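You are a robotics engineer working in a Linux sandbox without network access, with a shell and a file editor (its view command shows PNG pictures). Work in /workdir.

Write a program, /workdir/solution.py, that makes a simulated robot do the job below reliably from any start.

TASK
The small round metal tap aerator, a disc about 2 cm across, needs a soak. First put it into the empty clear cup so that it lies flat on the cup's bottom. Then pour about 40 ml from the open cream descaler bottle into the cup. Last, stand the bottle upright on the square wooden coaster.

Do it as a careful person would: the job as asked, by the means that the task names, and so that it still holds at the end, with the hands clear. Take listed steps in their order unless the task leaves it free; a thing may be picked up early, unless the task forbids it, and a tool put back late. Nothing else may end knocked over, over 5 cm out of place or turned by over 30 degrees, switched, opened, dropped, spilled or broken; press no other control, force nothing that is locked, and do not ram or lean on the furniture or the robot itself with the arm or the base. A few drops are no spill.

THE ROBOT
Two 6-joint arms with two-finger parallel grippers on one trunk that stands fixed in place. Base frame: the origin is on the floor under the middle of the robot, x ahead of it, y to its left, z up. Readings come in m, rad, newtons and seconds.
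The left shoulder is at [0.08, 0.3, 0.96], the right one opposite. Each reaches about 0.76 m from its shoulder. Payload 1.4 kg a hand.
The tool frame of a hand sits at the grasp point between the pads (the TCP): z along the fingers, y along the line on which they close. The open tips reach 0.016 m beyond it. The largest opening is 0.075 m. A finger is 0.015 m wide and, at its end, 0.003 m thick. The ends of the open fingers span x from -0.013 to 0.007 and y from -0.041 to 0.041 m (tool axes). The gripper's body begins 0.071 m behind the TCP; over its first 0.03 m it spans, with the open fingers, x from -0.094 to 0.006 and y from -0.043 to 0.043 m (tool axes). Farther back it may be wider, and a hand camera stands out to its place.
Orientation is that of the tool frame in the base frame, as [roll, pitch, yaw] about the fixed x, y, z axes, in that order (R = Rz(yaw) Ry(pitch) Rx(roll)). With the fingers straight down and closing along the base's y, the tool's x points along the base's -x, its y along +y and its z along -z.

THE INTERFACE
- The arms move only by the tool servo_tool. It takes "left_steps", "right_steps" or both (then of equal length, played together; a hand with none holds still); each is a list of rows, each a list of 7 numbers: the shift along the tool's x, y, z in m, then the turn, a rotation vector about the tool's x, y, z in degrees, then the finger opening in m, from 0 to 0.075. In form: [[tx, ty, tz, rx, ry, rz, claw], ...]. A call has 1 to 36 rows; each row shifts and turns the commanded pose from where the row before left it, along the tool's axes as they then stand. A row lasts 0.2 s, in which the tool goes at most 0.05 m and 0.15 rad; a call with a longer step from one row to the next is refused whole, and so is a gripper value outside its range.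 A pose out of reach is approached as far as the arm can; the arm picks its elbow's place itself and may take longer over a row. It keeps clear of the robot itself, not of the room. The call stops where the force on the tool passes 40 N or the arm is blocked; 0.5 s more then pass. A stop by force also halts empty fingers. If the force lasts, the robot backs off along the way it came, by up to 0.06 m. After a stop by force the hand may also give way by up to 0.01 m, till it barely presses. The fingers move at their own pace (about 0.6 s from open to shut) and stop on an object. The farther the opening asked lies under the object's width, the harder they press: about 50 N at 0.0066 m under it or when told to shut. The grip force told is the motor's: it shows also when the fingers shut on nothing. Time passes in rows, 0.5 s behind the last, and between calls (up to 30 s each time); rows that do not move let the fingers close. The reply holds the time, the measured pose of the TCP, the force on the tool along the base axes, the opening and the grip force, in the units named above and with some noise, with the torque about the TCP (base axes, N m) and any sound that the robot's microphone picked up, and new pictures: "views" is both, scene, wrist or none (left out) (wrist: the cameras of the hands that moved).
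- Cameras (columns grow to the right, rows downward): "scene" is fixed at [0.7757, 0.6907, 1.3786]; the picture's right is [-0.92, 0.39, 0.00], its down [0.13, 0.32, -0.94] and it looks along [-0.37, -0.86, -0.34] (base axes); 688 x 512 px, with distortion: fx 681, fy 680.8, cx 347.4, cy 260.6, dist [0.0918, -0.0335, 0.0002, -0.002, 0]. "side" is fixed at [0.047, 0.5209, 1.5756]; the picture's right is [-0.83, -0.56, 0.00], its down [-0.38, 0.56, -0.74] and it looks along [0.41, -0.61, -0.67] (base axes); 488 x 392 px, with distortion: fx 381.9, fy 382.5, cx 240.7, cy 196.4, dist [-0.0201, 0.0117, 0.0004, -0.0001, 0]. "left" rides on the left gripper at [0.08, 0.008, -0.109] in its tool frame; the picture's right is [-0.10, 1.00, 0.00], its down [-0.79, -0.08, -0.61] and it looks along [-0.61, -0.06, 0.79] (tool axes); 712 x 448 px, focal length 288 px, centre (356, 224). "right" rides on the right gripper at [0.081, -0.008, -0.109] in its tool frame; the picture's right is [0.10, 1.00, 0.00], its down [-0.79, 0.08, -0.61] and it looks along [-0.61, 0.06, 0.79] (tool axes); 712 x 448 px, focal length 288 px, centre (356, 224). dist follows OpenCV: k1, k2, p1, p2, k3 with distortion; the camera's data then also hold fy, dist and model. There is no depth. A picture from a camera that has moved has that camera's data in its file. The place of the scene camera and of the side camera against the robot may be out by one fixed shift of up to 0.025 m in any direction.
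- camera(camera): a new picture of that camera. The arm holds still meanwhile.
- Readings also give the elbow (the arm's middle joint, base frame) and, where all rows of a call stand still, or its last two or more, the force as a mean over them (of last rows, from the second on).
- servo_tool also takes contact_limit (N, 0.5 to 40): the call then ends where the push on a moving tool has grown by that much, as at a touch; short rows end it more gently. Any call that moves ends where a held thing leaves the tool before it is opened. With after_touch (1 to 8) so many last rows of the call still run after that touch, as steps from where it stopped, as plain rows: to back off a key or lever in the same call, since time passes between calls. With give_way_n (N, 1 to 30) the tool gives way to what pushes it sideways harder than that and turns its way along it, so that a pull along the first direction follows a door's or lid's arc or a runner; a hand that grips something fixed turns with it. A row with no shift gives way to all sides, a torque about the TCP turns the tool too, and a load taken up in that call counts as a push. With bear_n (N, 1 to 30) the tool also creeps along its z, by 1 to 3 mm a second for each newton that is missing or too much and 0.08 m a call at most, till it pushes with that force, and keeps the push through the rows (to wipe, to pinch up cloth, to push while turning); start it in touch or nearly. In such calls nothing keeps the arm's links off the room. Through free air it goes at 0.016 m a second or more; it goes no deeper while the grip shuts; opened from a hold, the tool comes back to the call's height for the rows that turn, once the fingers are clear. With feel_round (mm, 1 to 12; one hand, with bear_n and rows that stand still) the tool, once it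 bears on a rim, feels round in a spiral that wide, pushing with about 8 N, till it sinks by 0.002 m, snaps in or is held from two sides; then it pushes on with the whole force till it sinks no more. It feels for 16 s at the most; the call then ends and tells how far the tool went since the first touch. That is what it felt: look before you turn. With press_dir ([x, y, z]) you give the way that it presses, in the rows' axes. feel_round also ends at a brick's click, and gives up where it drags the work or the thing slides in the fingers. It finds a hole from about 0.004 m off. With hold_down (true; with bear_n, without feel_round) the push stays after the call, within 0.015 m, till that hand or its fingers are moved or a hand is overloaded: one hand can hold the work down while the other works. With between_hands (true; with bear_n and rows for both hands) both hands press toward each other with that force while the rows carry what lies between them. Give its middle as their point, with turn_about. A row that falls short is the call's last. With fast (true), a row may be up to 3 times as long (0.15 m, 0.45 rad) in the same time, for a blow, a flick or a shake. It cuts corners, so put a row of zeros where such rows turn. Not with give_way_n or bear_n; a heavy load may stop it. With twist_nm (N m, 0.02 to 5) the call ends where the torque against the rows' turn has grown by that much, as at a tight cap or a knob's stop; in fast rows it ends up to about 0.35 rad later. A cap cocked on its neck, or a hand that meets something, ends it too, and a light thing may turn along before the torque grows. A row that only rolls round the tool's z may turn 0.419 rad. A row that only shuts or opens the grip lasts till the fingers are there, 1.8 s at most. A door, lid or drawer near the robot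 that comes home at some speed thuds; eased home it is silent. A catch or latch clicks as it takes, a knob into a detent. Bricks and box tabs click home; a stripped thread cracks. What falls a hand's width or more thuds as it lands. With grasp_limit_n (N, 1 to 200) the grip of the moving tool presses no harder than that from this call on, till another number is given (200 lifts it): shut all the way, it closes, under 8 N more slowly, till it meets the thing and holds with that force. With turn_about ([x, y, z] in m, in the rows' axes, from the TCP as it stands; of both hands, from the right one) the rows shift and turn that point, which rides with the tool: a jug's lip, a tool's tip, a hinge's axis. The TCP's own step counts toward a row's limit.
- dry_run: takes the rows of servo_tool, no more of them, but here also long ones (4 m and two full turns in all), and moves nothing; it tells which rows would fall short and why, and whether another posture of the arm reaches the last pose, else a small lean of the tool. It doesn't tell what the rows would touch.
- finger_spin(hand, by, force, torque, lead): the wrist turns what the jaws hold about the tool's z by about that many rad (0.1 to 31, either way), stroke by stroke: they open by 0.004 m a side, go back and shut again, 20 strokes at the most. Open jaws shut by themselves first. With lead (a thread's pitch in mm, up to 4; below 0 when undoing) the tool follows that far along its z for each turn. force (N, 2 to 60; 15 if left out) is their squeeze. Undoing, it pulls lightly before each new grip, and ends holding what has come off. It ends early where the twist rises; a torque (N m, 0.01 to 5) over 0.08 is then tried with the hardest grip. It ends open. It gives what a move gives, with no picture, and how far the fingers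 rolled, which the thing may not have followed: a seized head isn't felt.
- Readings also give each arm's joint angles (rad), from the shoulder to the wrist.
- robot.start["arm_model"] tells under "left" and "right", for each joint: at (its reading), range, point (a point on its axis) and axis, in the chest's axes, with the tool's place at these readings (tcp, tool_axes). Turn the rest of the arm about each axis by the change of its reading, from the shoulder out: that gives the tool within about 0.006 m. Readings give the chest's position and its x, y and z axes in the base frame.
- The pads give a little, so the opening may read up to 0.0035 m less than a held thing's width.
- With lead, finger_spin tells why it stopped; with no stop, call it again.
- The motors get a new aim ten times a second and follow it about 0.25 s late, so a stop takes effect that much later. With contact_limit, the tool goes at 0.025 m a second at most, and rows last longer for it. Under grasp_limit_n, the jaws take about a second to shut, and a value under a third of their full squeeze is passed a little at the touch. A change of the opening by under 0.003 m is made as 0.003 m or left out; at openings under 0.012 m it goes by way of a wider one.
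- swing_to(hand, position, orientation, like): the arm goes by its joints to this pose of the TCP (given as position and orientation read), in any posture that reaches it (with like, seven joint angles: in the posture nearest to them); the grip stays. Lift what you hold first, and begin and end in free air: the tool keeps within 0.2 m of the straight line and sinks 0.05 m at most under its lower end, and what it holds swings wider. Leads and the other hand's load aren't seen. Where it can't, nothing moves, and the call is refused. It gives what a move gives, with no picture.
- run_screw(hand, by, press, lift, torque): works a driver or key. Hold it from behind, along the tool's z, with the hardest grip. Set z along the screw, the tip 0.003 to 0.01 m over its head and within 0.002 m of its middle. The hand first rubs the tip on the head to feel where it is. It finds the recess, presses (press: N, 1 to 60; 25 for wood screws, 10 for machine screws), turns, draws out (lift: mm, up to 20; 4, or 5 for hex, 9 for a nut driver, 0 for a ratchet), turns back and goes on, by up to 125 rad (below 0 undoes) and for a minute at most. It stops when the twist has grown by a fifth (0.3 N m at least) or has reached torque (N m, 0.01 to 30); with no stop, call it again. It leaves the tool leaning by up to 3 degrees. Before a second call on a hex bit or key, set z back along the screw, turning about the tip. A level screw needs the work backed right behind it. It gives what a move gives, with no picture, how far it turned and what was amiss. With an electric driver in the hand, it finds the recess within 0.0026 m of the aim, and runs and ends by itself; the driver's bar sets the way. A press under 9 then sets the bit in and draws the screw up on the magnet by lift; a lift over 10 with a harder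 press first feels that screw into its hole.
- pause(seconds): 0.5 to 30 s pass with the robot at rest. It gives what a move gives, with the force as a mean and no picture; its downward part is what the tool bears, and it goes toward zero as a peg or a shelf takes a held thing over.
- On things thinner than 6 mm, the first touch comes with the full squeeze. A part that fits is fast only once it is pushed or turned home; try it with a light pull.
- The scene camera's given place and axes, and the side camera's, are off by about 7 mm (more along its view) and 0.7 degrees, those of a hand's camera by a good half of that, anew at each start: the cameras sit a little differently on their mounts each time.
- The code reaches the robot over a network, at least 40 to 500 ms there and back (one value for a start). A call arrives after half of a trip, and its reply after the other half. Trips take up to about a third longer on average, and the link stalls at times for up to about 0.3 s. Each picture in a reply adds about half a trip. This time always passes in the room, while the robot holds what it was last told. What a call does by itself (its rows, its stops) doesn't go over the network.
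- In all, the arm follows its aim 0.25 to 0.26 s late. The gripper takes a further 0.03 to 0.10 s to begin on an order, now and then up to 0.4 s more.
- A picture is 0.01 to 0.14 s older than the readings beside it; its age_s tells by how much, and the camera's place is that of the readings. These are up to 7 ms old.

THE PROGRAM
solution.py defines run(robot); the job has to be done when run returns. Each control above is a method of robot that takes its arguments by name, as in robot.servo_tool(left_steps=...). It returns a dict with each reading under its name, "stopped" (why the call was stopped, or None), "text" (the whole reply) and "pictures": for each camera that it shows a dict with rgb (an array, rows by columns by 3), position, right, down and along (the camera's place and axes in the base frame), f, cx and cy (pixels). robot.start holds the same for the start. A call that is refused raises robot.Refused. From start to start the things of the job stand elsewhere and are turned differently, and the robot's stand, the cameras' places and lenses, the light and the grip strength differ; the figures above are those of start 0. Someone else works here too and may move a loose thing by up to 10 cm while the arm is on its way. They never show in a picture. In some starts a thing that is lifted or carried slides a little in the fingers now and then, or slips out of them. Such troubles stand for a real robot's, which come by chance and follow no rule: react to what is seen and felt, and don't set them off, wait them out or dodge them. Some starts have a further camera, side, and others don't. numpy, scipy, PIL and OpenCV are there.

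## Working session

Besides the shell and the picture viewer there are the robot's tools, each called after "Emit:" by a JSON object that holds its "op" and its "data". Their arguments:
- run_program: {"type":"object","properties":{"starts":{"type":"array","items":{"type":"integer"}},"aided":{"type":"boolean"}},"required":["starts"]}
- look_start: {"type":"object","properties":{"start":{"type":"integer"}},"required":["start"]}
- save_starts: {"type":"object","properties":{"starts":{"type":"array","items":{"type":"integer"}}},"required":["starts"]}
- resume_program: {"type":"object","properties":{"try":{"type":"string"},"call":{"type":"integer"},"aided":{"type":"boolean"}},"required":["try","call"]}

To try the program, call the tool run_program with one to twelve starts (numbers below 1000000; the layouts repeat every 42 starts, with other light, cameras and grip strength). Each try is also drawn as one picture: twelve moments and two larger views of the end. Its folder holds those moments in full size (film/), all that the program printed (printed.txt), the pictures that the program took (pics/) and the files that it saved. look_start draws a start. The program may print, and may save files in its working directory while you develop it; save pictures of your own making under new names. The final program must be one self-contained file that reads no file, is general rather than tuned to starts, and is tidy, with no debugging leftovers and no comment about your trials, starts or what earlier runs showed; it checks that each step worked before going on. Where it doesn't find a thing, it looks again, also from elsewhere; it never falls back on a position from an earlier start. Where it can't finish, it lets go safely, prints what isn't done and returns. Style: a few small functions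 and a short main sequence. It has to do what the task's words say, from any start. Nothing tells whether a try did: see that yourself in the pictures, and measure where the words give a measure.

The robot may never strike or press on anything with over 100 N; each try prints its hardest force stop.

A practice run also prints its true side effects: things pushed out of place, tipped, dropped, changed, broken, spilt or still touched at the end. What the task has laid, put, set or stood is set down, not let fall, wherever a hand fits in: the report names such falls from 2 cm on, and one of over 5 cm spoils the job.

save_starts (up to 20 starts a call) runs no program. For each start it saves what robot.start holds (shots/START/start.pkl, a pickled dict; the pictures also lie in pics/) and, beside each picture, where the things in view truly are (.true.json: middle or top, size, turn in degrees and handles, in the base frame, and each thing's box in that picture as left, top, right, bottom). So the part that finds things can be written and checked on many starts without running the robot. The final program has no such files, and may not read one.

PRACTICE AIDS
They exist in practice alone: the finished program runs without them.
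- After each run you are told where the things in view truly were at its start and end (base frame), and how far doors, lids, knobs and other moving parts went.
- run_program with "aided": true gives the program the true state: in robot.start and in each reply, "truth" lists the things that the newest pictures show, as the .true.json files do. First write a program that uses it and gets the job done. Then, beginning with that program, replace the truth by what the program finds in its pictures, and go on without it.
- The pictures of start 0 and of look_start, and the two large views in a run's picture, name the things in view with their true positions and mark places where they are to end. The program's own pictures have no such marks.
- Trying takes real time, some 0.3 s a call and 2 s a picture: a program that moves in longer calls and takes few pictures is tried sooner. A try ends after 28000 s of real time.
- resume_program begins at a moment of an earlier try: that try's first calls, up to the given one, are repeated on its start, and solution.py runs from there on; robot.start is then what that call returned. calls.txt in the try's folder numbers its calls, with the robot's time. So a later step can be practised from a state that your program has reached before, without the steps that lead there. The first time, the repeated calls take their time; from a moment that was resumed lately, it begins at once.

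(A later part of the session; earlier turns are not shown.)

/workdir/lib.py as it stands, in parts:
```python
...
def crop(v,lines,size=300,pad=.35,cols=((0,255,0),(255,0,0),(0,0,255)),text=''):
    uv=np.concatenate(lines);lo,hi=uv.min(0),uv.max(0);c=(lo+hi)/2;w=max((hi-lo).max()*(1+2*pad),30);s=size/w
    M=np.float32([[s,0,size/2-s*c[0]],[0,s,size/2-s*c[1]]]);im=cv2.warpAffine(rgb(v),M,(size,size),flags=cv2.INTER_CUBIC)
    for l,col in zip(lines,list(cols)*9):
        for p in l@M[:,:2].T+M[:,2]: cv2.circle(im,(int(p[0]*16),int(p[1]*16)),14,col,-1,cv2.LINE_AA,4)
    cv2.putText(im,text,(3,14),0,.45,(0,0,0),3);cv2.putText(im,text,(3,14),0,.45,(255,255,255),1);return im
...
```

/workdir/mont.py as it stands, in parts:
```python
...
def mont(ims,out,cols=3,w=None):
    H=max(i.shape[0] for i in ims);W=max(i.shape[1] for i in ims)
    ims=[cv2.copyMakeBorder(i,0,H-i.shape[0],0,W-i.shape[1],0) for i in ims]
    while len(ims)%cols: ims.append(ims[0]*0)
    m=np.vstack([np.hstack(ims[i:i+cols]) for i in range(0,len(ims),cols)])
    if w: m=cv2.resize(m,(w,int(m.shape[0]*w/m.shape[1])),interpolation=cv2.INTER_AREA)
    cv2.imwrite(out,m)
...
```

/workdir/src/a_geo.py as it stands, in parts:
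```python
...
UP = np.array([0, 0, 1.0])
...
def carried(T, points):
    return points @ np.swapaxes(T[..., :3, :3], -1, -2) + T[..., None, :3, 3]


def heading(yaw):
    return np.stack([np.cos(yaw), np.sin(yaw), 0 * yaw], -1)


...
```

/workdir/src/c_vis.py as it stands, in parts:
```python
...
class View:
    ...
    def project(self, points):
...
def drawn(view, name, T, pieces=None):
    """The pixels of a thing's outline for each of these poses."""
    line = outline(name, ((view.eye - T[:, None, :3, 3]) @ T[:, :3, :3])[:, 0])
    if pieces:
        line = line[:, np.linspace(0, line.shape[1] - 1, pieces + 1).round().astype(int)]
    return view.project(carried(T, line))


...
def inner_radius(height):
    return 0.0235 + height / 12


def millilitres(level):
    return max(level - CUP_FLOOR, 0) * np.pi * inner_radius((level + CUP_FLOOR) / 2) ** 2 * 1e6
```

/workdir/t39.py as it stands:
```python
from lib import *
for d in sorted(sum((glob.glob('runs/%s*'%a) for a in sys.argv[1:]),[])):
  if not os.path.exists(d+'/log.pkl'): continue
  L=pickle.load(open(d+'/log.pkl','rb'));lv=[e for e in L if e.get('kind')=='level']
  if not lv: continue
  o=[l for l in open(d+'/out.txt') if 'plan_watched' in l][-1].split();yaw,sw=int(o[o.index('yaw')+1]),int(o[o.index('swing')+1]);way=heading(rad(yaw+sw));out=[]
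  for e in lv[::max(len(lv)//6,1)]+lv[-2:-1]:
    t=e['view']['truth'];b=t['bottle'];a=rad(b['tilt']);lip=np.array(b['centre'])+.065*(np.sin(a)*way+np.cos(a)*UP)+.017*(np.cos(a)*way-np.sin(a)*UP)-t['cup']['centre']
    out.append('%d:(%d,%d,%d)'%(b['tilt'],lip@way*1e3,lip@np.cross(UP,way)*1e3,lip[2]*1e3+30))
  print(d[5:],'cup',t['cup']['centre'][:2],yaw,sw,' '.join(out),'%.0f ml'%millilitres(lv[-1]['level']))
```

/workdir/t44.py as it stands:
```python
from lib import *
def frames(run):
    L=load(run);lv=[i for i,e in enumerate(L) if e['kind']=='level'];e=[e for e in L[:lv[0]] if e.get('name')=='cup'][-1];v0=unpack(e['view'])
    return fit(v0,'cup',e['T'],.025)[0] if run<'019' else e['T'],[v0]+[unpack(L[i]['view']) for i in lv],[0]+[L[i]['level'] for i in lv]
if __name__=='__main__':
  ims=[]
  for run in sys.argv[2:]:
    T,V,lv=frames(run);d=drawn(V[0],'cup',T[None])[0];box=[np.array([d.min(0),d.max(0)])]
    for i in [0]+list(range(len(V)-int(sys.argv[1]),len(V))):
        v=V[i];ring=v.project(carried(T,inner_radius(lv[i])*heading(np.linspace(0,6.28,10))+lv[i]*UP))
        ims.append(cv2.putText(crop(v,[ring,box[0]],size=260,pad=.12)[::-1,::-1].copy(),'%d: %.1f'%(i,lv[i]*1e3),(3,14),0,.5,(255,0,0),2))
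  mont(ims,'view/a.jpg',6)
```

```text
truly, at the end (base frame, m): dosing cup middle [0.646, -0.039, 0.93], turned 132.0 degrees; descaler bottle middle [0.496, -0.19, 0.977], turned 150.0 degrees; split wooden coaster middle [0.505, -0.205, 0.906], turned -77.0 degrees; sprayer pump handle middle [0.58, -0.396, 1.141], slid to -0.0 (shut 0.0, open 0.09); paint pad middle [0.48, 0.224, 0.927], turned -90.0 degrees; sprayer thumb trigger middle [0.58, -0.458, 1.105], slid to -0.0 (shut 0.0, open 0.003); touch-up paint tray middle [0.48, 0.46, 0.91], turned -90.0 degrees; pressure sprayer middle [0.58, -0.397, 1.006], turned -90.0 degrees; sprayer vent key middle [0.626, -0.396, 1.056], slid to -0.0 (shut 0.0, open 0.003); soap bar middle [0.166, -0.686, 1.0], turned -177.0 degrees; trimmer battery middle [0.53, 0.6, 0.932], turned -90.0 degrees; soap bar middle [0.169, -0.686, 0.973], turned 179.0 degrees; glue gun switch middle [0.672, 0.362, 0.935], turned to -0.0 degrees (shut 0.0, open 40.0); toothpaste tube middle [0.046, -0.677, 1.03], turned -179.0 degrees
truly, parts that move: right tool drawer slides from 0 (shut) to 336 (open) mm: 0 at the start, 0 to 0 on the way, 0 at the end; left tool drawer slides from 0 (shut) to 336 (open) mm: 0 at the start, 0 to 0 on the way, 0 at the end; glue gun switch turns from 0 (shut) to 40 (open) degrees: -0 at the start, -0 to -0 on the way, -0 at the end; sprayer vent key slides from 0 (shut) to 3 (open) mm: -0 at the start, -0 to -0 on the way, -0 at the end; sprayer pump handle slides from 0 (shut) to 90 (open) mm: -0 at the start, -0 to -0 on the way, -0 at the end; glue gun trigger slides from 0 (shut) to 14 (open) mm: -0 at the start, -0 to -0 on the way, -0 at the end; sprayer thumb trigger slides from 0 (shut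) to 3 (open) mm: -0 at the start, -0 to -0 on the way, -0 at the end; lantern switch turns from 0 (shut) to 40 (open) degrees: 0 at the start, 0 to 0 on the way, 0 at the end

start 20: the program ran to its end; ended at 488 s after 328 calls; force stops 0; side effects: spilled 11 ml or g; something was spilt; picture: runs/045_start20/film.png
truly, at the start (base frame, m): tap aerator middle [0.651, 0.101, 0.906], turned 86.0 degrees; dosing cup middle [0.649, 0.174, 0.93], turned 122.0 degrees; descaler bottle middle [0.571, 0.083, 0.965], turned 23.0 degrees; split wooden coaster middle [0.63, -0.111, 0.906], turned 176.0 degrees; paint pad middle [0.523, 0.32, 0.927], turned -90.0 degrees; pressure sprayer middle [0.623, -0.301, 1.006], turned -90.0 degrees; touch-up paint tray middle [0.58, 0.51, 0.91], turned -90.0 degrees; sprayer vent key middle [0.669, -0.3, 1.056], slid to -0.0 (shut 0.0, open 0.003); sprayer thumb trigger middle [0.623, -0.362, 1.105], slid to -0.0 (shut 0.0, open 0.003); right tool drawer middle [0.686, -0.18, 0.761], slid to 0.0 (shut 0.0, open 0.336); sprayer pump handle middle [0.623, -0.3, 1.141], slid to -0.0 (shut 0.0, open 0.09); left tool drawer middle [0.686, 0.48, 0.761], slid to 0.0 (shut 0.0, open 0.336); dish soap bottle flip lid middle [0.284, -0.632, 0.776], turned to -0.0 degrees (shut 0.0, open 150.0); soap bar middle [0.269, -0.636, 0.973], turned 179.0 degrees; soap bar middle [0.266, -0.636, 1.0], turned -177.0 degrees; glue gun switch middle [0.772, 0.412, 0.935], turned to -0.0 degrees (shut 0.0, open 40.0)
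truly, at the end (base frame, m): dosing cup middle [0.584, 0.192, 0.93], turned 120.0 degrees; descaler bottle middle [0.625, -0.108, 0.977], turned -34.0 degrees; split wooden coaster middle [0.63, -0.111, 0.906], turned 176.0 degrees; sprayer pump handle middle [0.623, -0.3, 1.141], slid to -0.0 (shut 0.0, open 0.09); sprayer thumb trigger middle [0.623, -0.362, 1.105], slid to -0.0 (shut 0.0, open 0.003); paint pad middle [0.523, 0.32, 0.927], turned -90.0 degrees; soap bar middle [0.266, -0.636, 1.0], turned -177.0 degrees; soap bar middle [0.269, -0.636, 0.973], turned 179.0 degrees; pressure sprayer middle [0.623, -0.301, 1.006], turned -90.0 degrees; toothpaste tube middle [0.146, -0.627, 1.03], turned -179.0 degrees; sprayer vent key middle [0.669, -0.3, 1.056], slid to -0.0 (shut 0.0, open 0.003); toothpaste tube middle [0.14, -0.673, 1.03], turned -176.0 degrees; shampoo bottle flip lid middle [0.032, -0.627, 1.166], turned to -0.0 degrees (shut 0.0, open 150.0); soap bar middle [0.267, -0.706, 1.0], turned 179.0 degrees; shampoo bottle middle [0.032, -0.628, 1.061], turned -175.0 degrees; soap bar middle [0.268, -0.706, 0.973], turned 177.0 degrees
truly, parts that move: sprayer vent key slides from 0 (shut) to 3 (open) mm: -0 at the start, -0 to -0 on the way, -0 at the end; sprayer thumb trigger slides from 0 (shut) to 3 (open) mm: -0 at the start, -0 to -0 on the way, -0 at the end; right tool drawer slides from 0 (shut) to 336 (open) mm: 0 at the start, 0 to 0 on the way, 0 at the end; sprayer pump handle slides from 0 (shut) to 90 (open) mm: -0 at the start, -0 to -0 on the way, -0 at the end; left tool drawer slides from 0 (shut) to 336 (open) mm: 0 at the start, 0 to 0 on the way, 0 at the end; dish soap bottle flip lid turns from 0 (shut) to 150 (open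) degrees: -0 at the start, -0 to -0 on the way, -0 at the end; glue gun switch turns from 0 (shut) to 40 (open) degrees: -0 at the start, -0 to -0 on the way, -0 at the end; dish soap bottle flip lid turns from 0 (shut) to 150 (open) degrees: -0 at the start, -0 to -0 on the way, -0 at the end
Taking a fresh look, since the cup is not where it was

start 25: the program ran to its end; ended at 580 s after 348 calls; force stops 0; side effects: none; picture: runs/045_start25/film.png
truly, at the start (base frame, m): tap aerator middle [0.695, 0.166, 0.906], turned 114.0 degrees; dosing cup middle [0.584, 0.026, 0.93], turned -91.0 degrees; descaler bottle middle [0.814, -0.134, 0.965], turned 2.0 degrees; split wooden coaster middle [0.545, -0.076, 0.906], turned 12.0 degrees; paint pad middle [0.58, 0.235, 0.927], turned -90.0 degrees; soap bar middle [0.269, -0.536, 0.973], turned 179.0 degrees; soap bar middle [0.266, -0.536, 1.0], turned -177.0 degrees; pressure sprayer middle [0.68, -0.386, 1.006], turned -90.0 degrees; soap bar middle [0.268, -0.606, 0.973], turned 177.0 degrees; soap bar middle [0.267, -0.606, 1.0], turned 179.0 degrees; touch-up paint tray middle [0.58, 0.61, 0.91], turned -90.0 degrees; toothpaste tube middle [0.146, -0.527, 1.03], turned -179.0 degrees; sprayer vent key middle [0.726, -0.385, 1.056], slid to -0.0 (shut 0.0, open 0.003); right tool drawer middle [0.686, -0.08, 0.761], slid to 0.0 (shut 0.0, open 0.336); sprayer pump handle middle [0.68, -0.385, 1.141], slid to -0.0 (shut 0.0, open 0.09); toothpaste tube middle [0.14, -0.573, 1.03], turned -176.0 degrees
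truly, at the end (base frame, m): dosing cup middle [0.587, 0.023, 0.93], turned -95.0 degrees; descaler bottle middle [0.546, -0.076, 0.977], turned 14.0 degrees; split wooden coaster middle [0.545, -0.076, 0.906], turned 12.0 degrees; soap bar middle [0.266, -0.536, 1.0], turned -177.0 degrees; soap bar middle [0.269, -0.536, 0.973], turned 179.0 degrees; toothpaste tube middle [0.146, -0.527, 1.03], turned -179.0 degrees; soap bar middle [0.267, -0.606, 1.0], turned 179.0 degrees; toothpaste tube middle [0.14, -0.573, 1.03], turned -176.0 degrees; soap bar middle [0.268, -0.606, 0.973], turned 177.0 degrees; shampoo bottle flip lid middle [0.032, -0.527, 1.166], turned to -0.0 degrees (shut 0.0, open 150.0); shampoo bottle middle [0.032, -0.528, 1.061], turned -175.0 degrees; toothpaste tube middle [0.146, -0.619, 1.03], turned 177.0 degrees; shampoo bottle flip lid middle [0.031, -0.581, 1.166], turned to -0.0 degrees (shut 0.0, open 150.0); soap bar middle [0.269, -0.676, 1.0], turned -177.0 degrees; shampoo bottle middle [0.031, -0.581, 1.061], turned 178.0 degrees; paint pad middle [0.58, 0.235, 0.927], turned -90.0 degrees
truly, parts that move: sprayer vent key slides from 0 (shut) to 3 (open) mm: -0 at the start, -0 to -0 on the way, -0 at the end; right tool drawer slides from 0 (shut) to 336 (open) mm: 0 at the start, 0 to 0 on the way, 0 at the end; sprayer pump handle slides from 0 (shut) to 90 (open) mm: -0 at the start, -0 to -0 on the way, -0 at the end; shampoo bottle flip lid turns from 0 (shut) to 150 (open) degrees: -0 at the start, -0 to -0 on the way, -0 at the end; shampoo bottle flip lid turns from 0 (shut) to 150 (open) degrees: -0 at the start, -0 to -0 on the way, -0 at the end; shampoo bottle flip lid turns from 0 (shut) to 150 (open) degrees: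 -0 at the start, -0 to -0 on the way, -0 at the end; sprayer thumb trigger slides from 0 (shut) to 3 (open) mm: -0 at the start, -0 to -0 on the way, -0 at the end; parts drawer b3 slides from 0 (shut) to 105 (open) mm: 0 at the start, 0 to 0 on the way, 0 at the end

start 24: the program ran to its end; ended at 450 s after 280 calls; force stops 0; side effects: none; picture: runs/045_start24/film.png
truly, at the start (base frame, m): tap aerator middle [0.724, 0.1, 0.906], turned 134.0 degrees; dosing cup middle [0.535, 0.039, 0.93], turned 68.0 degrees; descaler bottle middle [0.76, -0.107, 0.965], turned 8.0 degrees; split wooden coaster middle [0.589, -0.153, 0.906], turned 173.0 degrees; paint pad middle [0.588, 0.27, 0.927], turned -90.0 degrees; touch-up paint tray middle [0.53, 0.46, 0.91], turned -90.0 degrees; right tool drawer middle [0.636, -0.23, 0.761], slid to 0.0 (shut 0.0, open 0.336); left tool drawer middle [0.636, 0.43, 0.761], slid to 0.0 (shut 0.0, open 0.336); pressure sprayer middle [0.688, -0.351, 1.006], turned -90.0 degrees; glue gun switch middle [0.722, 0.362, 0.935], turned to -0.0 degrees (shut 0.0, open 40.0); trimmer battery middle [0.58, 0.6, 0.932], turned -90.0 degrees; glue gun middle [0.769, 0.35, 0.915], turned -90.0 degrees; sprayer thumb trigger middle [0.688, -0.412, 1.105], slid to -0.0 (shut 0.0, open 0.003); glue gun trigger middle [0.772, 0.367, 0.915], slid to -0.0 (shut 0.0, open 0.014); sprayer vent key middle [0.734, -0.35, 1.056], slid to -0.0 (shut 0.0, open 0.003); sprayer pump handle middle [0.688, -0.35, 1.141], slid to -0.0 (shut 0.0, open 0.09)
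truly, at the end (base frame, m): dosing cup middle [0.532, 0.038, 0.93], turned 67.0 degrees; descaler bottle middle [0.587, -0.157, 0.977], turned 42.0 degrees; split wooden coaster middle [0.586, -0.156, 0.906], turned 173.0 degrees; touch-up paint tray middle [0.53, 0.46, 0.91], turned -90.0 degrees; paint pad middle [0.588, 0.27, 0.927], turned -90.0 degrees; soap bar middle [0.216, -0.686, 1.0], turned -177.0 degrees; sprayer pump handle middle [0.688, -0.35, 1.141], slid to -0.0 (shut 0.0, open 0.09); soap bar middle [0.219, -0.686, 0.973], turned 179.0 degrees; sprayer thumb trigger middle [0.688, -0.412, 1.105], slid to -0.0 (shut 0.0, open 0.003); toothpaste tube middle [0.096, -0.677, 1.03], turned -179.0 degrees; pressure sprayer middle [0.688, -0.351, 1.006], turned -90.0 degrees; trimmer battery middle [0.58, 0.6, 0.932], turned -90.0 degrees; sprayer vent key middle [0.734, -0.35, 1.056], slid to -0.0 (shut 0.0, open 0.003)
truly, parts that move: right tool drawer slides from 0 (shut) to 336 (open) mm: 0 at the start, 0 to 0 on the way, 0 at the end; left tool drawer slides from 0 (shut) to 336 (open) mm: 0 at the start, 0 to 0 on the way, 0 at the end; glue gun switch turns from 0 (shut) to 40 (open) degrees: -0 at the start, -0 to -0 on the way, -0 at the end; sprayer thumb trigger slides from 0 (shut) to 3 (open) mm: -0 at the start, -0 to -0 on the way, -0 at the end; glue gun trigger slides from 0 (shut) to 14 (open) mm: -0 at the start, -0 to -0 on the way, -0 at the end; sprayer vent key slides from 0 (shut) to 3 (open) mm: -0 at the start, -0 to -0 on the way, -0 at the end; sprayer pump handle slides from 0 (shut) to 90 (open) mm: -0 at the start, -0 to -0 on the way, -0 at the end; lantern switch turns from 0 (shut) to 40 (open) degrees: 0 at the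 start, 0 to 0 on the way, 0 at the end

start 12: the program ran to its end; ended at 566 s after 350 calls; force stops 0; side effects: none; picture: runs/045_start12/film.png
truly, at the start (base frame, m): tap aerator middle [0.687, 0.137, 0.906], turned -90.0 degrees; dosing cup middle [0.525, -0.035, 0.93], turned 12.0 degrees; descaler bottle middle [0.694, -0.066, 0.965], turned -49.0 degrees; split wooden coaster middle [0.522, -0.171, 0.906], turned -54.0 degrees; touch-up paint tray middle [0.53, 0.41, 0.91], turned -90.0 degrees; paint pad middle [0.53, 0.184, 0.927], turned -90.0 degrees; right tool drawer middle [0.636, -0.28, 0.761], slid to 0.0 (shut 0.0, open 0.336); left tool drawer middle [0.636, 0.38, 0.761], slid to 0.0 (shut 0.0, open 0.336); pressure sprayer middle [0.63, -0.437, 1.006], turned -90.0 degrees; trimmer battery middle [0.58, 0.55, 0.932], turned -90.0 degrees; glue gun switch middle [0.722, 0.312, 0.935], turned to -0.0 degrees (shut 0.0, open 40.0); glue gun middle [0.769, 0.3, 0.915], turned -90.0 degrees; sprayer vent key middle [0.676, -0.436, 1.056], slid to -0.0 (shut 0.0, open 0.003); sprayer pump handle middle [0.63, -0.436, 1.141], slid to -0.0 (shut 0.0, open 0.09); glue gun trigger middle [0.772, 0.317, 0.915], slid to -0.0 (shut 0.0, open 0.014); sprayer thumb trigger middle [0.63, -0.498, 1.105], slid to -0.0 (shut 0.0, open 0.003)
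truly, at the end (base frame, m): dosing cup middle [0.524, -0.038, 0.93], turned 11.0 degrees; descaler bottle middle [0.516, -0.179, 0.977], turned -58.0 degrees; split wooden coaster middle [0.518, -0.177, 0.906], turned -50.0 degrees; touch-up paint tray middle [0.53, 0.41, 0.91], turned -90.0 degrees; sprayer pump handle middle [0.63, -0.436, 1.141], slid to -0.0 (shut 0.0, open 0.09); paint pad middle [0.53, 0.184, 0.927], turned -90.0 degrees; sprayer thumb trigger middle [0.63, -0.498, 1.105], slid to -0.0 (shut 0.0, open 0.003); pressure sprayer middle [0.63, -0.437, 1.006], turned -90.0 degrees; sprayer vent key middle [0.676, -0.436, 1.056], slid to -0.0 (shut 0.0, open 0.003); trimmer battery middle [0.58, 0.55, 0.932], turned -90.0 degrees; soap bar middle [0.216, -0.736, 1.0], turned -177.0 degrees; soap bar middle [0.219, -0.736, 0.973], turned 179.0 degrees
truly, parts that move: right tool drawer slides from 0 (shut) to 336 (open) mm: 0 at the start, 0 to 0 on the way, 0 at the end; left tool drawer slides from 0 (shut) to 336 (open) mm: 0 at the start, 0 to 0 on the way, 0 at the end; glue gun switch turns from 0 (shut) to 40 (open) degrees: -0 at the start, -0 to -0 on the way, -0 at the end; sprayer vent key slides from 0 (shut) to 3 (open) mm: -0 at the start, -0 to -0 on the way, -0 at the end; sprayer pump handle slides from 0 (shut) to 90 (open) mm: -0 at the start, -0 to -0 on the way, -0 at the end; glue gun trigger slides from 0 (shut) to 14 (open) mm: -0 at the start, -0 to -0 on the way, -0 at the end; sprayer thumb trigger slides from 0 (shut) to 3 (open) mm: -0 at the start, -0 to -0 on the way, -0 at the end; lantern battery bay spring contact slides from 0 (shut) to 4 (open) mm: -0 at the start, -0 to -0 on the way, -0 at the end
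Taking a fresh look, since the sprayer has been moved
Taking a fresh look, since the fingers missed the aerator

start 2: the program ran to its end; ended at 498 s after 266 calls; force stops 0; side effects: none; picture: runs/045_start2/film.png
truly, at the start (base frame, m): tap aerator middle [0.484, 0.037, 0.906], turned 58.0 degrees; dosing cup middle [0.452, -0.062, 0.93], turned 83.0 degrees; descaler bottle middle [0.651, -0.279, 0.965], turned -108.0 degrees; split wooden coaster middle [0.481, -0.269, 0.906], turned -68.0 degrees; touch-up paint tray middle [0.48, 0.41, 0.91], turned -90.0 degrees; paint pad middle [0.48, 0.111, 0.927], turned -90.0 degrees; right tool drawer middle [0.586, -0.28, 0.761], slid to 0.0 (shut 0.0, open 0.336); left tool drawer middle [0.586, 0.38, 0.761], slid to 0.0 (shut 0.0, open 0.336); trimmer battery middle [0.53, 0.55, 0.932], turned -90.0 degrees; pressure sprayer middle [0.58, -0.51, 1.006], turned -90.0 degrees; glue gun middle [0.719, 0.3, 0.915], turned -90.0 degrees; sprayer vent key middle [0.626, -0.509, 1.056], slid to -0.0 (shut 0.0, open 0.003); sprayer pump handle middle [0.58, -0.509, 1.141], slid to -0.0 (shut 0.0, open 0.09); sprayer thumb trigger middle [0.58, -0.571, 1.105], slid to -0.0 (shut 0.0, open 0.003)
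truly, at the end (base frame, m): dosing cup middle [0.447, -0.061, 0.93], turned 82.0 degrees; descaler bottle middle [0.475, -0.278, 0.977], turned -69.0 degrees; split wooden coaster middle [0.481, -0.269, 0.906], turned -68.0 degrees; touch-up paint tray middle [0.48, 0.41, 0.91], turned -90.0 degrees; sprayer pump handle middle [0.58, -0.509, 1.141], slid to -0.0 (shut 0.0, open 0.09); paint pad middle [0.48, 0.111, 0.927], turned -90.0 degrees; pressure sprayer middle [0.58, -0.51, 1.006], turned -90.0 degrees; sprayer thumb trigger middle [0.58, -0.571, 1.105], slid to -0.0 (shut 0.0, open 0.003); trimmer battery middle [0.53, 0.55, 0.932], turned -90.0 degrees; sprayer vent key middle [0.626, -0.509, 1.056], slid to -0.0 (shut 0.0, open 0.003); glue gun switch middle [0.672, 0.312, 0.935], turned to -0.0 degrees (shut 0.0, open 40.0); soap bar middle [0.166, -0.736, 1.0], turned -177.0 degrees
truly, parts that move: right tool drawer slides from 0 (shut) to 336 (open) mm: 0 at the start, 0 to 0 on the way, 0 at the end; left tool drawer slides from 0 (shut) to 336 (open) mm: 0 at the start, 0 to 0 on the way, 0 at the end; sprayer vent key slides from 0 (shut) to 3 (open) mm: -0 at the start, -0 to -0 on the way, -0 at the end; sprayer pump handle slides from 0 (shut) to 90 (open) mm: -0 at the start, -0 to -0 on the way, -0 at the end; sprayer thumb trigger slides from 0 (shut) to 3 (open) mm: -0 at the start, -0 to -0 on the way, -0 at the end; glue gun switch turns from 0 (shut) to 40 (open) degrees: -0 at the start, -0 to -0 on the way, -0 at the end; glue gun trigger slides from 0 (shut) to 14 (open) mm: -0 at the start, -0 to -0 on the way, -0 at the end; parts drawer a1 slides from 0 (shut) to 105 (open) mm: 0 at the start, 0 to 0 on the way, 0 at the end
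Taking a fresh look, since the fingers missed the aerator

start 0: the program ran to its end; ended at 385 s after 251 calls; force stops 0; side effects: none; picture: runs/045_start0/film.png
truly, at the start (base frame, m): tap aerator middle [0.425, -0.021, 0.906], turned 65.0 degrees; dosing cup middle [0.607, 0.037, 0.93], turned -147.0 degrees; descaler bottle middle [0.683, -0.151, 0.965], turned 32.0 degrees; split wooden coaster middle [0.538, -0.224, 0.906], turned 74.0 degrees; paint pad middle [0.43, 0.21, 0.927], turned -90.0 degrees; touch-up paint tray middle [0.43, 0.46, 0.91], turned -90.0 degrees; pressure sprayer middle [0.53, -0.411, 1.006], turned -90.0 degrees; right tool drawer middle [0.536, -0.23, 0.761], slid to 0.0 (shut 0.0, open 0.336); left tool drawer middle [0.536, 0.43, 0.761], slid to 0.0 (shut 0.0, open 0.336); glue gun switch middle [0.622, 0.362, 0.935], turned to -0.0 degrees (shut 0.0, open 40.0); sprayer vent key middle [0.576, -0.41, 1.056], slid to -0.0 (shut 0.0, open 0.003); glue gun middle [0.669, 0.35, 0.915], turned -90.0 degrees; sprayer pump handle middle [0.53, -0.41, 1.141], slid to -0.0 (shut 0.0, open 0.09); sprayer thumb trigger middle [0.53, -0.472, 1.105], slid to -0.0 (shut 0.0, open 0.003); glue gun trigger middle [0.672, 0.367, 0.915], slid to -0.0 (shut 0.0, open 0.014); dish soap bottle flip lid middle [0.134, -0.682, 0.776], turned to -0.0 degrees (shut 0.0, open 150.0)
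truly, at the end (base frame, m): dosing cup middle [0.613, 0.041, 0.93], turned -146.0 degrees; descaler bottle middle [0.546, -0.216, 0.977], turned 37.0 degrees; split wooden coaster middle [0.538, -0.224, 0.906], turned 74.0 degrees; sprayer pump handle middle [0.53, -0.41, 1.141], slid to -0.0 (shut 0.0, open 0.09); sprayer thumb trigger middle [0.53, -0.472, 1.105], slid to -0.0 (shut 0.0, open 0.003); pressure sprayer middle [0.53, -0.411, 1.006], turned -90.0 degrees; paint pad middle [0.43, 0.21, 0.927], turned -90.0 degrees; sprayer vent key middle [0.576, -0.41, 1.056], slid to -0.0 (shut 0.0, open 0.003); touch-up paint tray middle [0.43, 0.46, 0.91], turned -90.0 degrees; glue gun switch middle [0.622, 0.362, 0.935], turned to -0.0 degrees (shut 0.0, open 40.0); trimmer battery middle [0.48, 0.6, 0.932], turned -90.0 degrees; glue gun middle [0.669, 0.35, 0.915], turned -90.0 degrees; soap bar middle [0.116, -0.686, 1.0], turned -177.0 degrees; soap bar middle [0.119, -0.686, 0.973], turned 179.0 degrees; glue gun trigger middle [0.672, 0.367, 0.915], slid to -0.0 (shut 0.0, open 0.014)
truly, parts that move: right tool drawer slides from 0 (shut) to 336 (open) mm: 0 at the start, 0 to 0 on the way, 0 at the end; left tool drawer slides from 0 (shut) to 336 (open) mm: 0 at the start, 0 to 0 on the way, 0 at the end; glue gun switch turns from 0 (shut) to 40 (open) degrees: -0 at the start, -0 to -0 on the way, -0 at the end; sprayer vent key slides from 0 (shut) to 3 (open) mm: -0 at the start, -0 to -0 on the way, -0 at the end; sprayer pump handle slides from 0 (shut) to 90 (open) mm: -0 at the start, -0 to -0 on the way, -0 at the end; sprayer thumb trigger slides from 0 (shut) to 3 (open) mm: -0 at the start, -0 to -0 on the way, -0 at the end; glue gun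 trigger slides from 0 (shut) to 14 (open) mm: -0 at the start, -0 to -0 on the way, -0 at the end; dish soap bottle flip lid turns from 0 (shut) to 150 (open) degrees: -0 at the start, -0 to -0 on the way, -0 at the end

start 8: the program ran to its end; ended at 545 s after 325 calls; force stops 0; side effects: none; picture: runs/045_start8/film.png
truly, at the start (base frame, m): tap aerator middle [0.483, 0.219, 0.906], turned -79.0 degrees; dosing cup middle [0.707, 0.155, 0.93], turned -4.0 degrees; descaler bottle middle [0.708, -0.057, 0.965], turned 55.0 degrees; split wooden coaster middle [0.532, -0.006, 0.906], turned 30.0 degrees; paint pad middle [0.53, 0.312, 0.927], turned -90.0 degrees; touch-up paint tray middle [0.53, 0.46, 0.91], turned -90.0 degrees; pressure sprayer middle [0.63, -0.309, 1.006], turned -90.0 degrees; right tool drawer middle [0.636, -0.23, 0.761], slid to 0.0 (shut 0.0, open 0.336); left tool drawer middle [0.636, 0.43, 0.761], slid to 0.0 (shut 0.0, open 0.336); sprayer vent key middle [0.676, -0.308, 1.056], slid to -0.0 (shut 0.0, open 0.003); sprayer thumb trigger middle [0.63, -0.37, 1.105], slid to -0.0 (shut 0.0, open 0.003); sprayer pump handle middle [0.63, -0.308, 1.141], slid to -0.0 (shut 0.0, open 0.09); trimmer battery middle [0.58, 0.6, 0.932], turned -90.0 degrees; glue gun middle [0.769, 0.35, 0.915], turned -90.0 degrees; glue gun trigger middle [0.772, 0.367, 0.915], slid to -0.0 (shut 0.0, open 0.014); soap bar middle [0.219, -0.686, 0.973], turned 179.0 degrees
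truly, at the end (base frame, m): dosing cup middle [0.69, 0.154, 0.93], turned -13.0 degrees; descaler bottle middle [0.532, -0.006, 0.977], turned 72.0 degrees; split wooden coaster middle [0.532, -0.006, 0.906], turned 30.0 degrees; paint pad middle [0.53, 0.312, 0.927], turned -90.0 degrees; sprayer pump handle middle [0.63, -0.308, 1.141], slid to -0.0 (shut 0.0, open 0.09); sprayer thumb trigger middle [0.63, -0.37, 1.105], slid to -0.0 (shut 0.0, open 0.003); touch-up paint tray middle [0.53, 0.46, 0.91], turned -90.0 degrees; pressure sprayer middle [0.63, -0.309, 1.006], turned -90.0 degrees; sprayer vent key middle [0.676, -0.308, 1.056], slid to -0.0 (shut 0.0, open 0.003); soap bar middle [0.216, -0.686, 1.0], turned -177.0 degrees; soap bar middle [0.219, -0.686, 0.973], turned 179.0 degrees; toothpaste tube middle [0.096, -0.677, 1.03], turned -179.0 degrees; trimmer battery middle [0.58, 0.6, 0.932], turned -90.0 degrees
truly, parts that move: right tool drawer slides from 0 (shut) to 336 (open) mm: 0 at the start, 0 to 0 on the way, 0 at the end; left tool drawer slides from 0 (shut) to 336 (open) mm: 0 at the start, 0 to 0 on the way, 0 at the end; sprayer vent key slides from 0 (shut) to 3 (open) mm: -0 at the start, -0 to -0 on the way, -0 at the end; sprayer thumb trigger slides from 0 (shut) to 3 (open) mm: -0 at the start, -0 to -0 on the way, -0 at the end; sprayer pump handle slides from 0 (shut) to 90 (open) mm: -0 at the start, -0 to -0 on the way, -0 at the end; glue gun trigger slides from 0 (shut) to 14 (open) mm: -0 at the start, -0 to -0 on the way, -0 at the end; glue gun switch turns from 0 (shut) to 40 (open) degrees: -0 at the start, -0 to -0 on the way, -0 at the end; lantern switch turns from 0 (shut) to 40 (open) degrees: 0 at the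 start, 0 to 0 on the way, 0 at the end
Taking a fresh look, since the cup is not where it was

start 28: the program ran to its end; ended at 794 s after 350 calls; force stops 1, the hardest at 40 N; side effects: none; picture: runs/045_start28/film.png
truly, at the start (base frame, m): tap aerator middle [0.611, 0.133, 0.906], turned -35.0 degrees; dosing cup middle [0.653, 0.065, 0.93], turned -160.0 degrees; descaler bottle middle [0.661, -0.2, 0.965], turned -122.0 degrees; split wooden coaster middle [0.589, -0.09, 0.906], turned 78.0 degrees; paint pad middle [0.58, 0.232, 0.927], turned -90.0 degrees; touch-up paint tray middle [0.58, 0.46, 0.91], turned -90.0 degrees; pressure sprayer middle [0.68, -0.389, 1.006], turned -90.0 degrees; right tool drawer middle [0.686, -0.23, 0.761], slid to 0.0 (shut 0.0, open 0.336); left tool drawer middle [0.686, 0.43, 0.761], slid to 0.0 (shut 0.0, open 0.336); sprayer vent key middle [0.726, -0.388, 1.056], slid to -0.0 (shut 0.0, open 0.003); trimmer battery middle [0.63, 0.6, 0.932], turned -90.0 degrees; glue gun switch middle [0.772, 0.362, 0.935], turned to -0.0 degrees (shut 0.0, open 40.0); sprayer thumb trigger middle [0.68, -0.45, 1.105], slid to -0.0 (shut 0.0, open 0.003); sprayer pump handle middle [0.68, -0.388, 1.141], slid to -0.0 (shut 0.0, open 0.09); glue gun middle [0.819, 0.35, 0.915], turned -90.0 degrees; dish soap bottle flip lid middle [0.284, -0.682, 0.776], turned to -0.0 degrees (shut 0.0, open 150.0)
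truly, at the end (base frame, m): dosing cup middle [0.608, 0.079, 0.93], turned -151.0 degrees; descaler bottle middle [0.59, -0.085, 0.977], turned -94.0 degrees; split wooden coaster middle [0.589, -0.09, 0.906], turned 78.0 degrees; paint pad middle [0.58, 0.232, 0.927], turned -90.0 degrees; soap bar middle [0.266, -0.686, 1.0], turned -177.0 degrees; sprayer pump handle middle [0.68, -0.388, 1.141], slid to -0.0 (shut 0.0, open 0.09); soap bar middle [0.269, -0.686, 0.973], turned 179.0 degrees; touch-up paint tray middle [0.58, 0.46, 0.91], turned -90.0 degrees; toothpaste tube middle [0.146, -0.677, 1.03], turned -179.0 degrees; sprayer thumb trigger middle [0.68, -0.45, 1.105], slid to -0.0 (shut 0.0, open 0.003); pressure sprayer middle [0.68, -0.389, 1.006], turned -90.0 degrees; shampoo bottle flip lid middle [0.032, -0.677, 1.166], turned to -0.0 degrees (shut 0.0, open 150.0); toothpaste tube middle [0.14, -0.723, 1.03], turned -176.0 degrees; sprayer vent key middle [0.726, -0.388, 1.056], slid to -0.0 (shut 0.0, open 0.003); shampoo bottle middle [0.032, -0.678, 1.061], turned -175.0 degrees; soap bar middle [0.267, -0.756, 1.0], turned 179.0 degrees
truly, parts that move: right tool drawer slides from 0 (shut) to 336 (open) mm: 0 at the start, 0 to 0 on the way, 0 at the end; left tool drawer slides from 0 (shut) to 336 (open) mm: 0 at the start, 0 to 0 on the way, 0 at the end; sprayer vent key slides from 0 (shut) to 3 (open) mm: -0 at the start, -0 to -0 on the way, -0 at the end; glue gun switch turns from 0 (shut) to 40 (open) degrees: -0 at the start, -0 to -0 on the way, -0 at the end; sprayer thumb trigger slides from 0 (shut) to 3 (open) mm: -0 at the start, -0 to -0 on the way, -0 at the end; sprayer pump handle slides from 0 (shut) to 90 (open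) mm: -0 at the start, -0 to -0 on the way, -0 at the end; dish soap bottle flip lid turns from 0 (shut) to 150 (open) degrees: -0 at the start, -0 to -0 on the way, -0 at the end; shampoo bottle flip lid turns from 0 (shut) to 150 (open) degrees: -0 at the start, -0 to -0 on the way, -0 at the end
Taking a fresh look, since the sprayer has been moved
Taking a fresh look, since the sprayer has been moved
Taking a fresh look, since the fingers missed the cup
Taking a fresh look, since the right hand was held up: stopped in row 11 (right hand): the force on the tool passed its limit at 40 N (the readings are from after the stop); the commanded pose is now the measured one
```

```bash
cd /workdir; python3 t39.py 045; for d in runs/045_*; do echo $d $(grep -c . $d/out.txt) "|" $(grep aerator_in $d/out.txt | awk '{print $6"/"$8"/"$11}') "|" $(grep stands_on $d/out.txt | cut -c40-) "|" $(grep -E "lip_error" $d/out.txt | cut -c30-) $(grep -E "mouth" $d/out.txt | awk '{print $5}') $(grep plan_watched $d/out.txt | cut -c39-80); done
```

```text
045_start0 cup [0.613, 0.041] 31 70 63:(-9,4,109) 72:(-6,4,97) 76:(-3,3,94) 81:(-4,2,88) 83:(-4,1,90) 84:(-4,1,86) 85:(-3,1,86) 76:(1,6,76) 76:(1,6,76) 41 ml
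045_start12 cup [0.524, -0.038] 74 59 58:(-8,-3,106) 66:(-3,0,94) 70:(-1,0,96) 75:(-1,1,95) 81:(0,0,94) 84:(0,0,93) 85:(-3,-1,97) 75:(2,0,104) 46 ml
045_start19 cup [0.719, 0.207] -2 70 61:(-8,1,96) 67:(-7,1,95) 72:(-4,1,90) 75:(-3,-1,89) 66:(-9,0,92) 75:(-8,1,90) 66:(-12,3,90) 76:(-13,4,87) 65:(-18,5,90) 65:(-18,5,90) 56 ml
045_start2 cup [0.447, -0.061] 31 -50 50:(-23,-4,92) 61:(-14,-4,81) 66:(-14,-5,77) 72:(-11,-3,74) 78:(-11,-4,71) 80:(-12,-3,74) 72:(-9,-2,73) 72:(-9,-2,73) 49 ml
045_start20 cup [0.584, 0.192] 33 50 61:(7,18,114) 71:(11,15,113) 77:(12,16,110) 83:(13,15,109) 85:(13,14,110) 87:(12,14,112) 78:(16,14,113) 78:(16,14,113) 43 ml
045_start21 cup [0.713, -0.061] 27 70 62:(-11,5,116) 71:(-8,6,103) 75:(-6,4,96) 80:(-6,6,92) 82:(-7,5,93) 83:(-6,3,94) 85:(-5,3,96) 74:(0,5,84) 44 ml
045_start24 cup [0.532, 0.038] 28 -59 59:(-14,0,102) 69:(-9,2,95) 74:(-7,1,90) 79:(-7,3,89) 81:(-6,3,91) 83:(-6,2,91) 75:(-2,1,81) 75:(-2,1,81) 43 ml
045_start25 cup [0.587, 0.023] 62 59 57:(-12,-6,101) 67:(-8,-6,89) 72:(-7,-7,90) 77:(-5,-7,88) 80:(-5,-8,87) 82:(-6,-8,88) 72:(1,-6,88) 72:(1,-6,88) 40 ml
045_start28 cup [0.607, 0.079] 42 70 59:(-11,9,101) 68:(-7,6,94) 73:(-3,3,89) 77:(-4,4,93) 79:(-3,3,88) 80:(-3,1,89) 81:(-3,0,87) 71:(0,6,93) 41 ml
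045_start6 cup [0.646, -0.039] 39 70 66:(-3,-4,102) 72:(0,-4,97) 77:(1,-4,95) 80:(0,-4,92) 81:(1,-4,92) 82:(2,-3,89) 82:(2,-3,89) 72:(4,-2,92) 72:(4,-2,92) 49 ml
045_start8 cup [0.69, 0.154] -28 -70 60:(-11,0,94) 68:(-5,-1,94) 73:(-5,0,91) 77:(-5,0,91) 81:(-3,0,90) 82:(-4,0,90) 84:(-5,1,88) 73:(0,0,88) 51 ml
runs/045_start0 170 | 2.65/1.00/0 2.64/1.00/0 | np.True_, [[0.546, -0.216, 0.977], [0.538, -0.224, 0.906]]) | [3.7 1. 5.1] 2.57 0.28 yaw 31 swing 70 watch 0.37 [0.585 0.2
runs/045_start12 202 | 3.28/1.00/0 | np.True_, [[0.516, -0.179, 0.977], [0.518, -0.177, 0.906]]) | [-3.2 -3. 2.1] 2.50 0.20 yaw 74 swing 59 watch 0.21 [0.453 0.1
runs/045_start16 89 | | |
runs/045_start19 225 | 2.66/1.00/0 2.56/0.99/0 | np.False_, [[0.64, -0.202, 0.977], [0.614, -0.167, 0.906]]) np.True_, [[0.631, -0.163, 0.977], [0.614, -0.167, 0.906]]) | [ 3.6 -3.1 8.5] 2.13 0.61 yaw -2 swing 70 watch 1.39 [ 0.522 -0
runs/045_start2 157 | 2.79/1.00/0 | np.True_, [[0.475, -0.278, 0.977], [0.481, -0.269, 0.906]]) | [ 2. -0.4 11.7] 1.70 0.00 yaw 31 swing -50 watch 0.10 [0.511 0.
runs/045_start20 205 | 3.04/1.00/180 | np.False_, [[0.625, -0.09, 0.977], [0.63, -0.111, 0.906]]) np.True_, [[0.625, -0.108, 0.977], [0.63, -0.111, 0.906]]) | [ 7.8 -15. -8.2] 1.71 0.02 yaw 33 swing 50 watch 0.52 [0.357 0.0
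runs/045_start21 273 | 2.35/1.00/0 2.42/1.00/0 | np.True_, [[0.694, -0.263, 0.977], [0.694, -0.259, 0.906]]) | [5.2 2.9 2.6] 1.86 0.55 yaw 27 swing 70 watch 0.57 [0.497 0.1
runs/045_start24 163 | 2.78/1.00/0 | np.True_, [[0.587, -0.157, 0.977], [0.586, -0.156, 0.906]]) | [ 1.3 0.1 -0. ] 2.46 0.07 yaw 28 swing -59 watch 0.20 [0.563 0.
runs/045_start25 221 | 2.12/1.00/0 2.37/1.00/0 | np.True_, [[0.546, -0.076, 0.977], [0.545, -0.076, 0.906]]) | [-2.2 -1.9 3.9] 3.06 0.19 yaw 62 swing 59 watch 0.20 [0.533 0.1
runs/045_start28 246 | 2.40/1.00/0 2.79/1.00/0 | np.False_, [[0.591, -0.069, 0.977], [0.589, -0.09, 0.906]]) np.True_, [[0.59, -0.085, 0.977], [0.589, -0.09, 0.906]]) | [2.2 0.6 2.7] 2.16 0.57 yaw 42 swing 70 watch 0.40 [0.622 0.2
runs/045_start6 168 | 2.60/1.00/0 2.12/1.00/0 | np.True_, [[0.496, -0.19, 0.977], [0.505, -0.205, 0.906]]) | [-0.5 -0.7 4. ] 2.35 0.14 yaw 39 swing 70 watch 0.33 [0.576 0.1
runs/045_start8 224 | 2.73/1.00/0 2.75/1.00/0 | np.True_, [[0.532, -0.006, 0.977], [0.532, -0.006, 0.906]]) | [ 2.1 -2.1 5.4] 1.37 0.11 yaw -35 swing -59 watch 0.50 [ 0.495 0.14 yaw -28 swing -70 watch 0.56 [ 0.582
```

```bash
cd /workdir; for d in runs/045_*; do echo $d $(grep "level#" $d/out.txt | awk '$6>0||f{f=1;printf "%s:%d ",$8,$6}'); done
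```

```text
runs/045_start0 81:0 81:0 82:7 83:7 83:21 83:21 84:23 84:23 85:24 85:28 86:39 76:41 76:41
runs/045_start12 60:3 61:0 62:1 63:0 65:0 66:0 66:0 66:0 67:0 68:0 69:0 70:0 71:0 72:0 73:0 73:0 75:0 75:0 76:0 78:0 78:0 79:0 80:0 81:0 82:3 82:3 82:19 83:18 83:19 84:24 84:29 84:28 84:29 85:29 85:34 85:35 85:41 75:46 75:46
runs/045_start16
runs/045_start19 76:76 66:0 66:0 75:0 77:72 66:72 66:3 76:70 65:56 65:56
runs/045_start2 79:10 79:15 80:23 80:28 81:34 81:37 82:41 72:48 72:48
runs/045_start20 83:0 83:0 84:9 84:10 84:10 85:12 85:16 85:16 85:22 85:22 86:25 86:24 86:28 87:26 87:26 87:29 87:29 87:33 88:34 88:38 78:44 78:43
runs/045_start21 81:1 82:7 82:10 82:21 83:24 83:28 84:28 84:35 85:42 74:44 74:44
runs/045_start24 80:0 80:0 81:0 81:16 81:16 82:18 82:20 82:21 83:24 83:26 84:27 84:29 84:35 84:39 75:43 75:43
runs/045_start25 80:0 80:9 80:9 81:23 81:24 81:24 82:24 82:26 82:27 82:30 82:39 72:40 72:40
runs/045_start28 77:0 78:3 78:7 79:7 79:19 79:21 80:26 80:28 81:28 81:38 71:41 71:41
runs/045_start6 80:2 80:2 81:2 81:26 82:29 82:33 82:33 83:42 72:48 72:48
runs/045_start8 80:7 81:7 81:22 81:24 82:26 82:27 82:28 82:28 83:29 83:29 83:31 83:30 84:29 84:44 73:49 73:50
```

```bash
cd /workdir; cat > t50.py <<'E'
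from t44 import *
ims=[]
for run in sys.argv[1:]:
    T,V,lv=frames(run);d=drawn(V[0],'cup',T[None])[0];box=[np.array([d.min(0),d.max(0)])]
    for i in [0,len(V)-4,len(V)-1]:
        v=V[i];ring=v.project(carried(T,inner_radius(lv[i])*heading(np.linspace(0,6.28,10))+lv[i]*UP))
        ims.append(cv2.putText(crop(v,[ring,box[0]],size=260,pad=.15)[::-1,::-1].copy(),'%s %.2f %d ml'%(run[3:],np.linalg.norm(v.eye-T[:3,3]),millilitres(lv[i])),(3,14),0,.5,(255,0,0),2))
mont(ims,'view/a.jpg',6)
E
python3 t50.py 045s0 045s12 045s19 045s2 045s20 045s21 045s24 045s25 045s28 045s6 045s8
```

```text
(no output)
```

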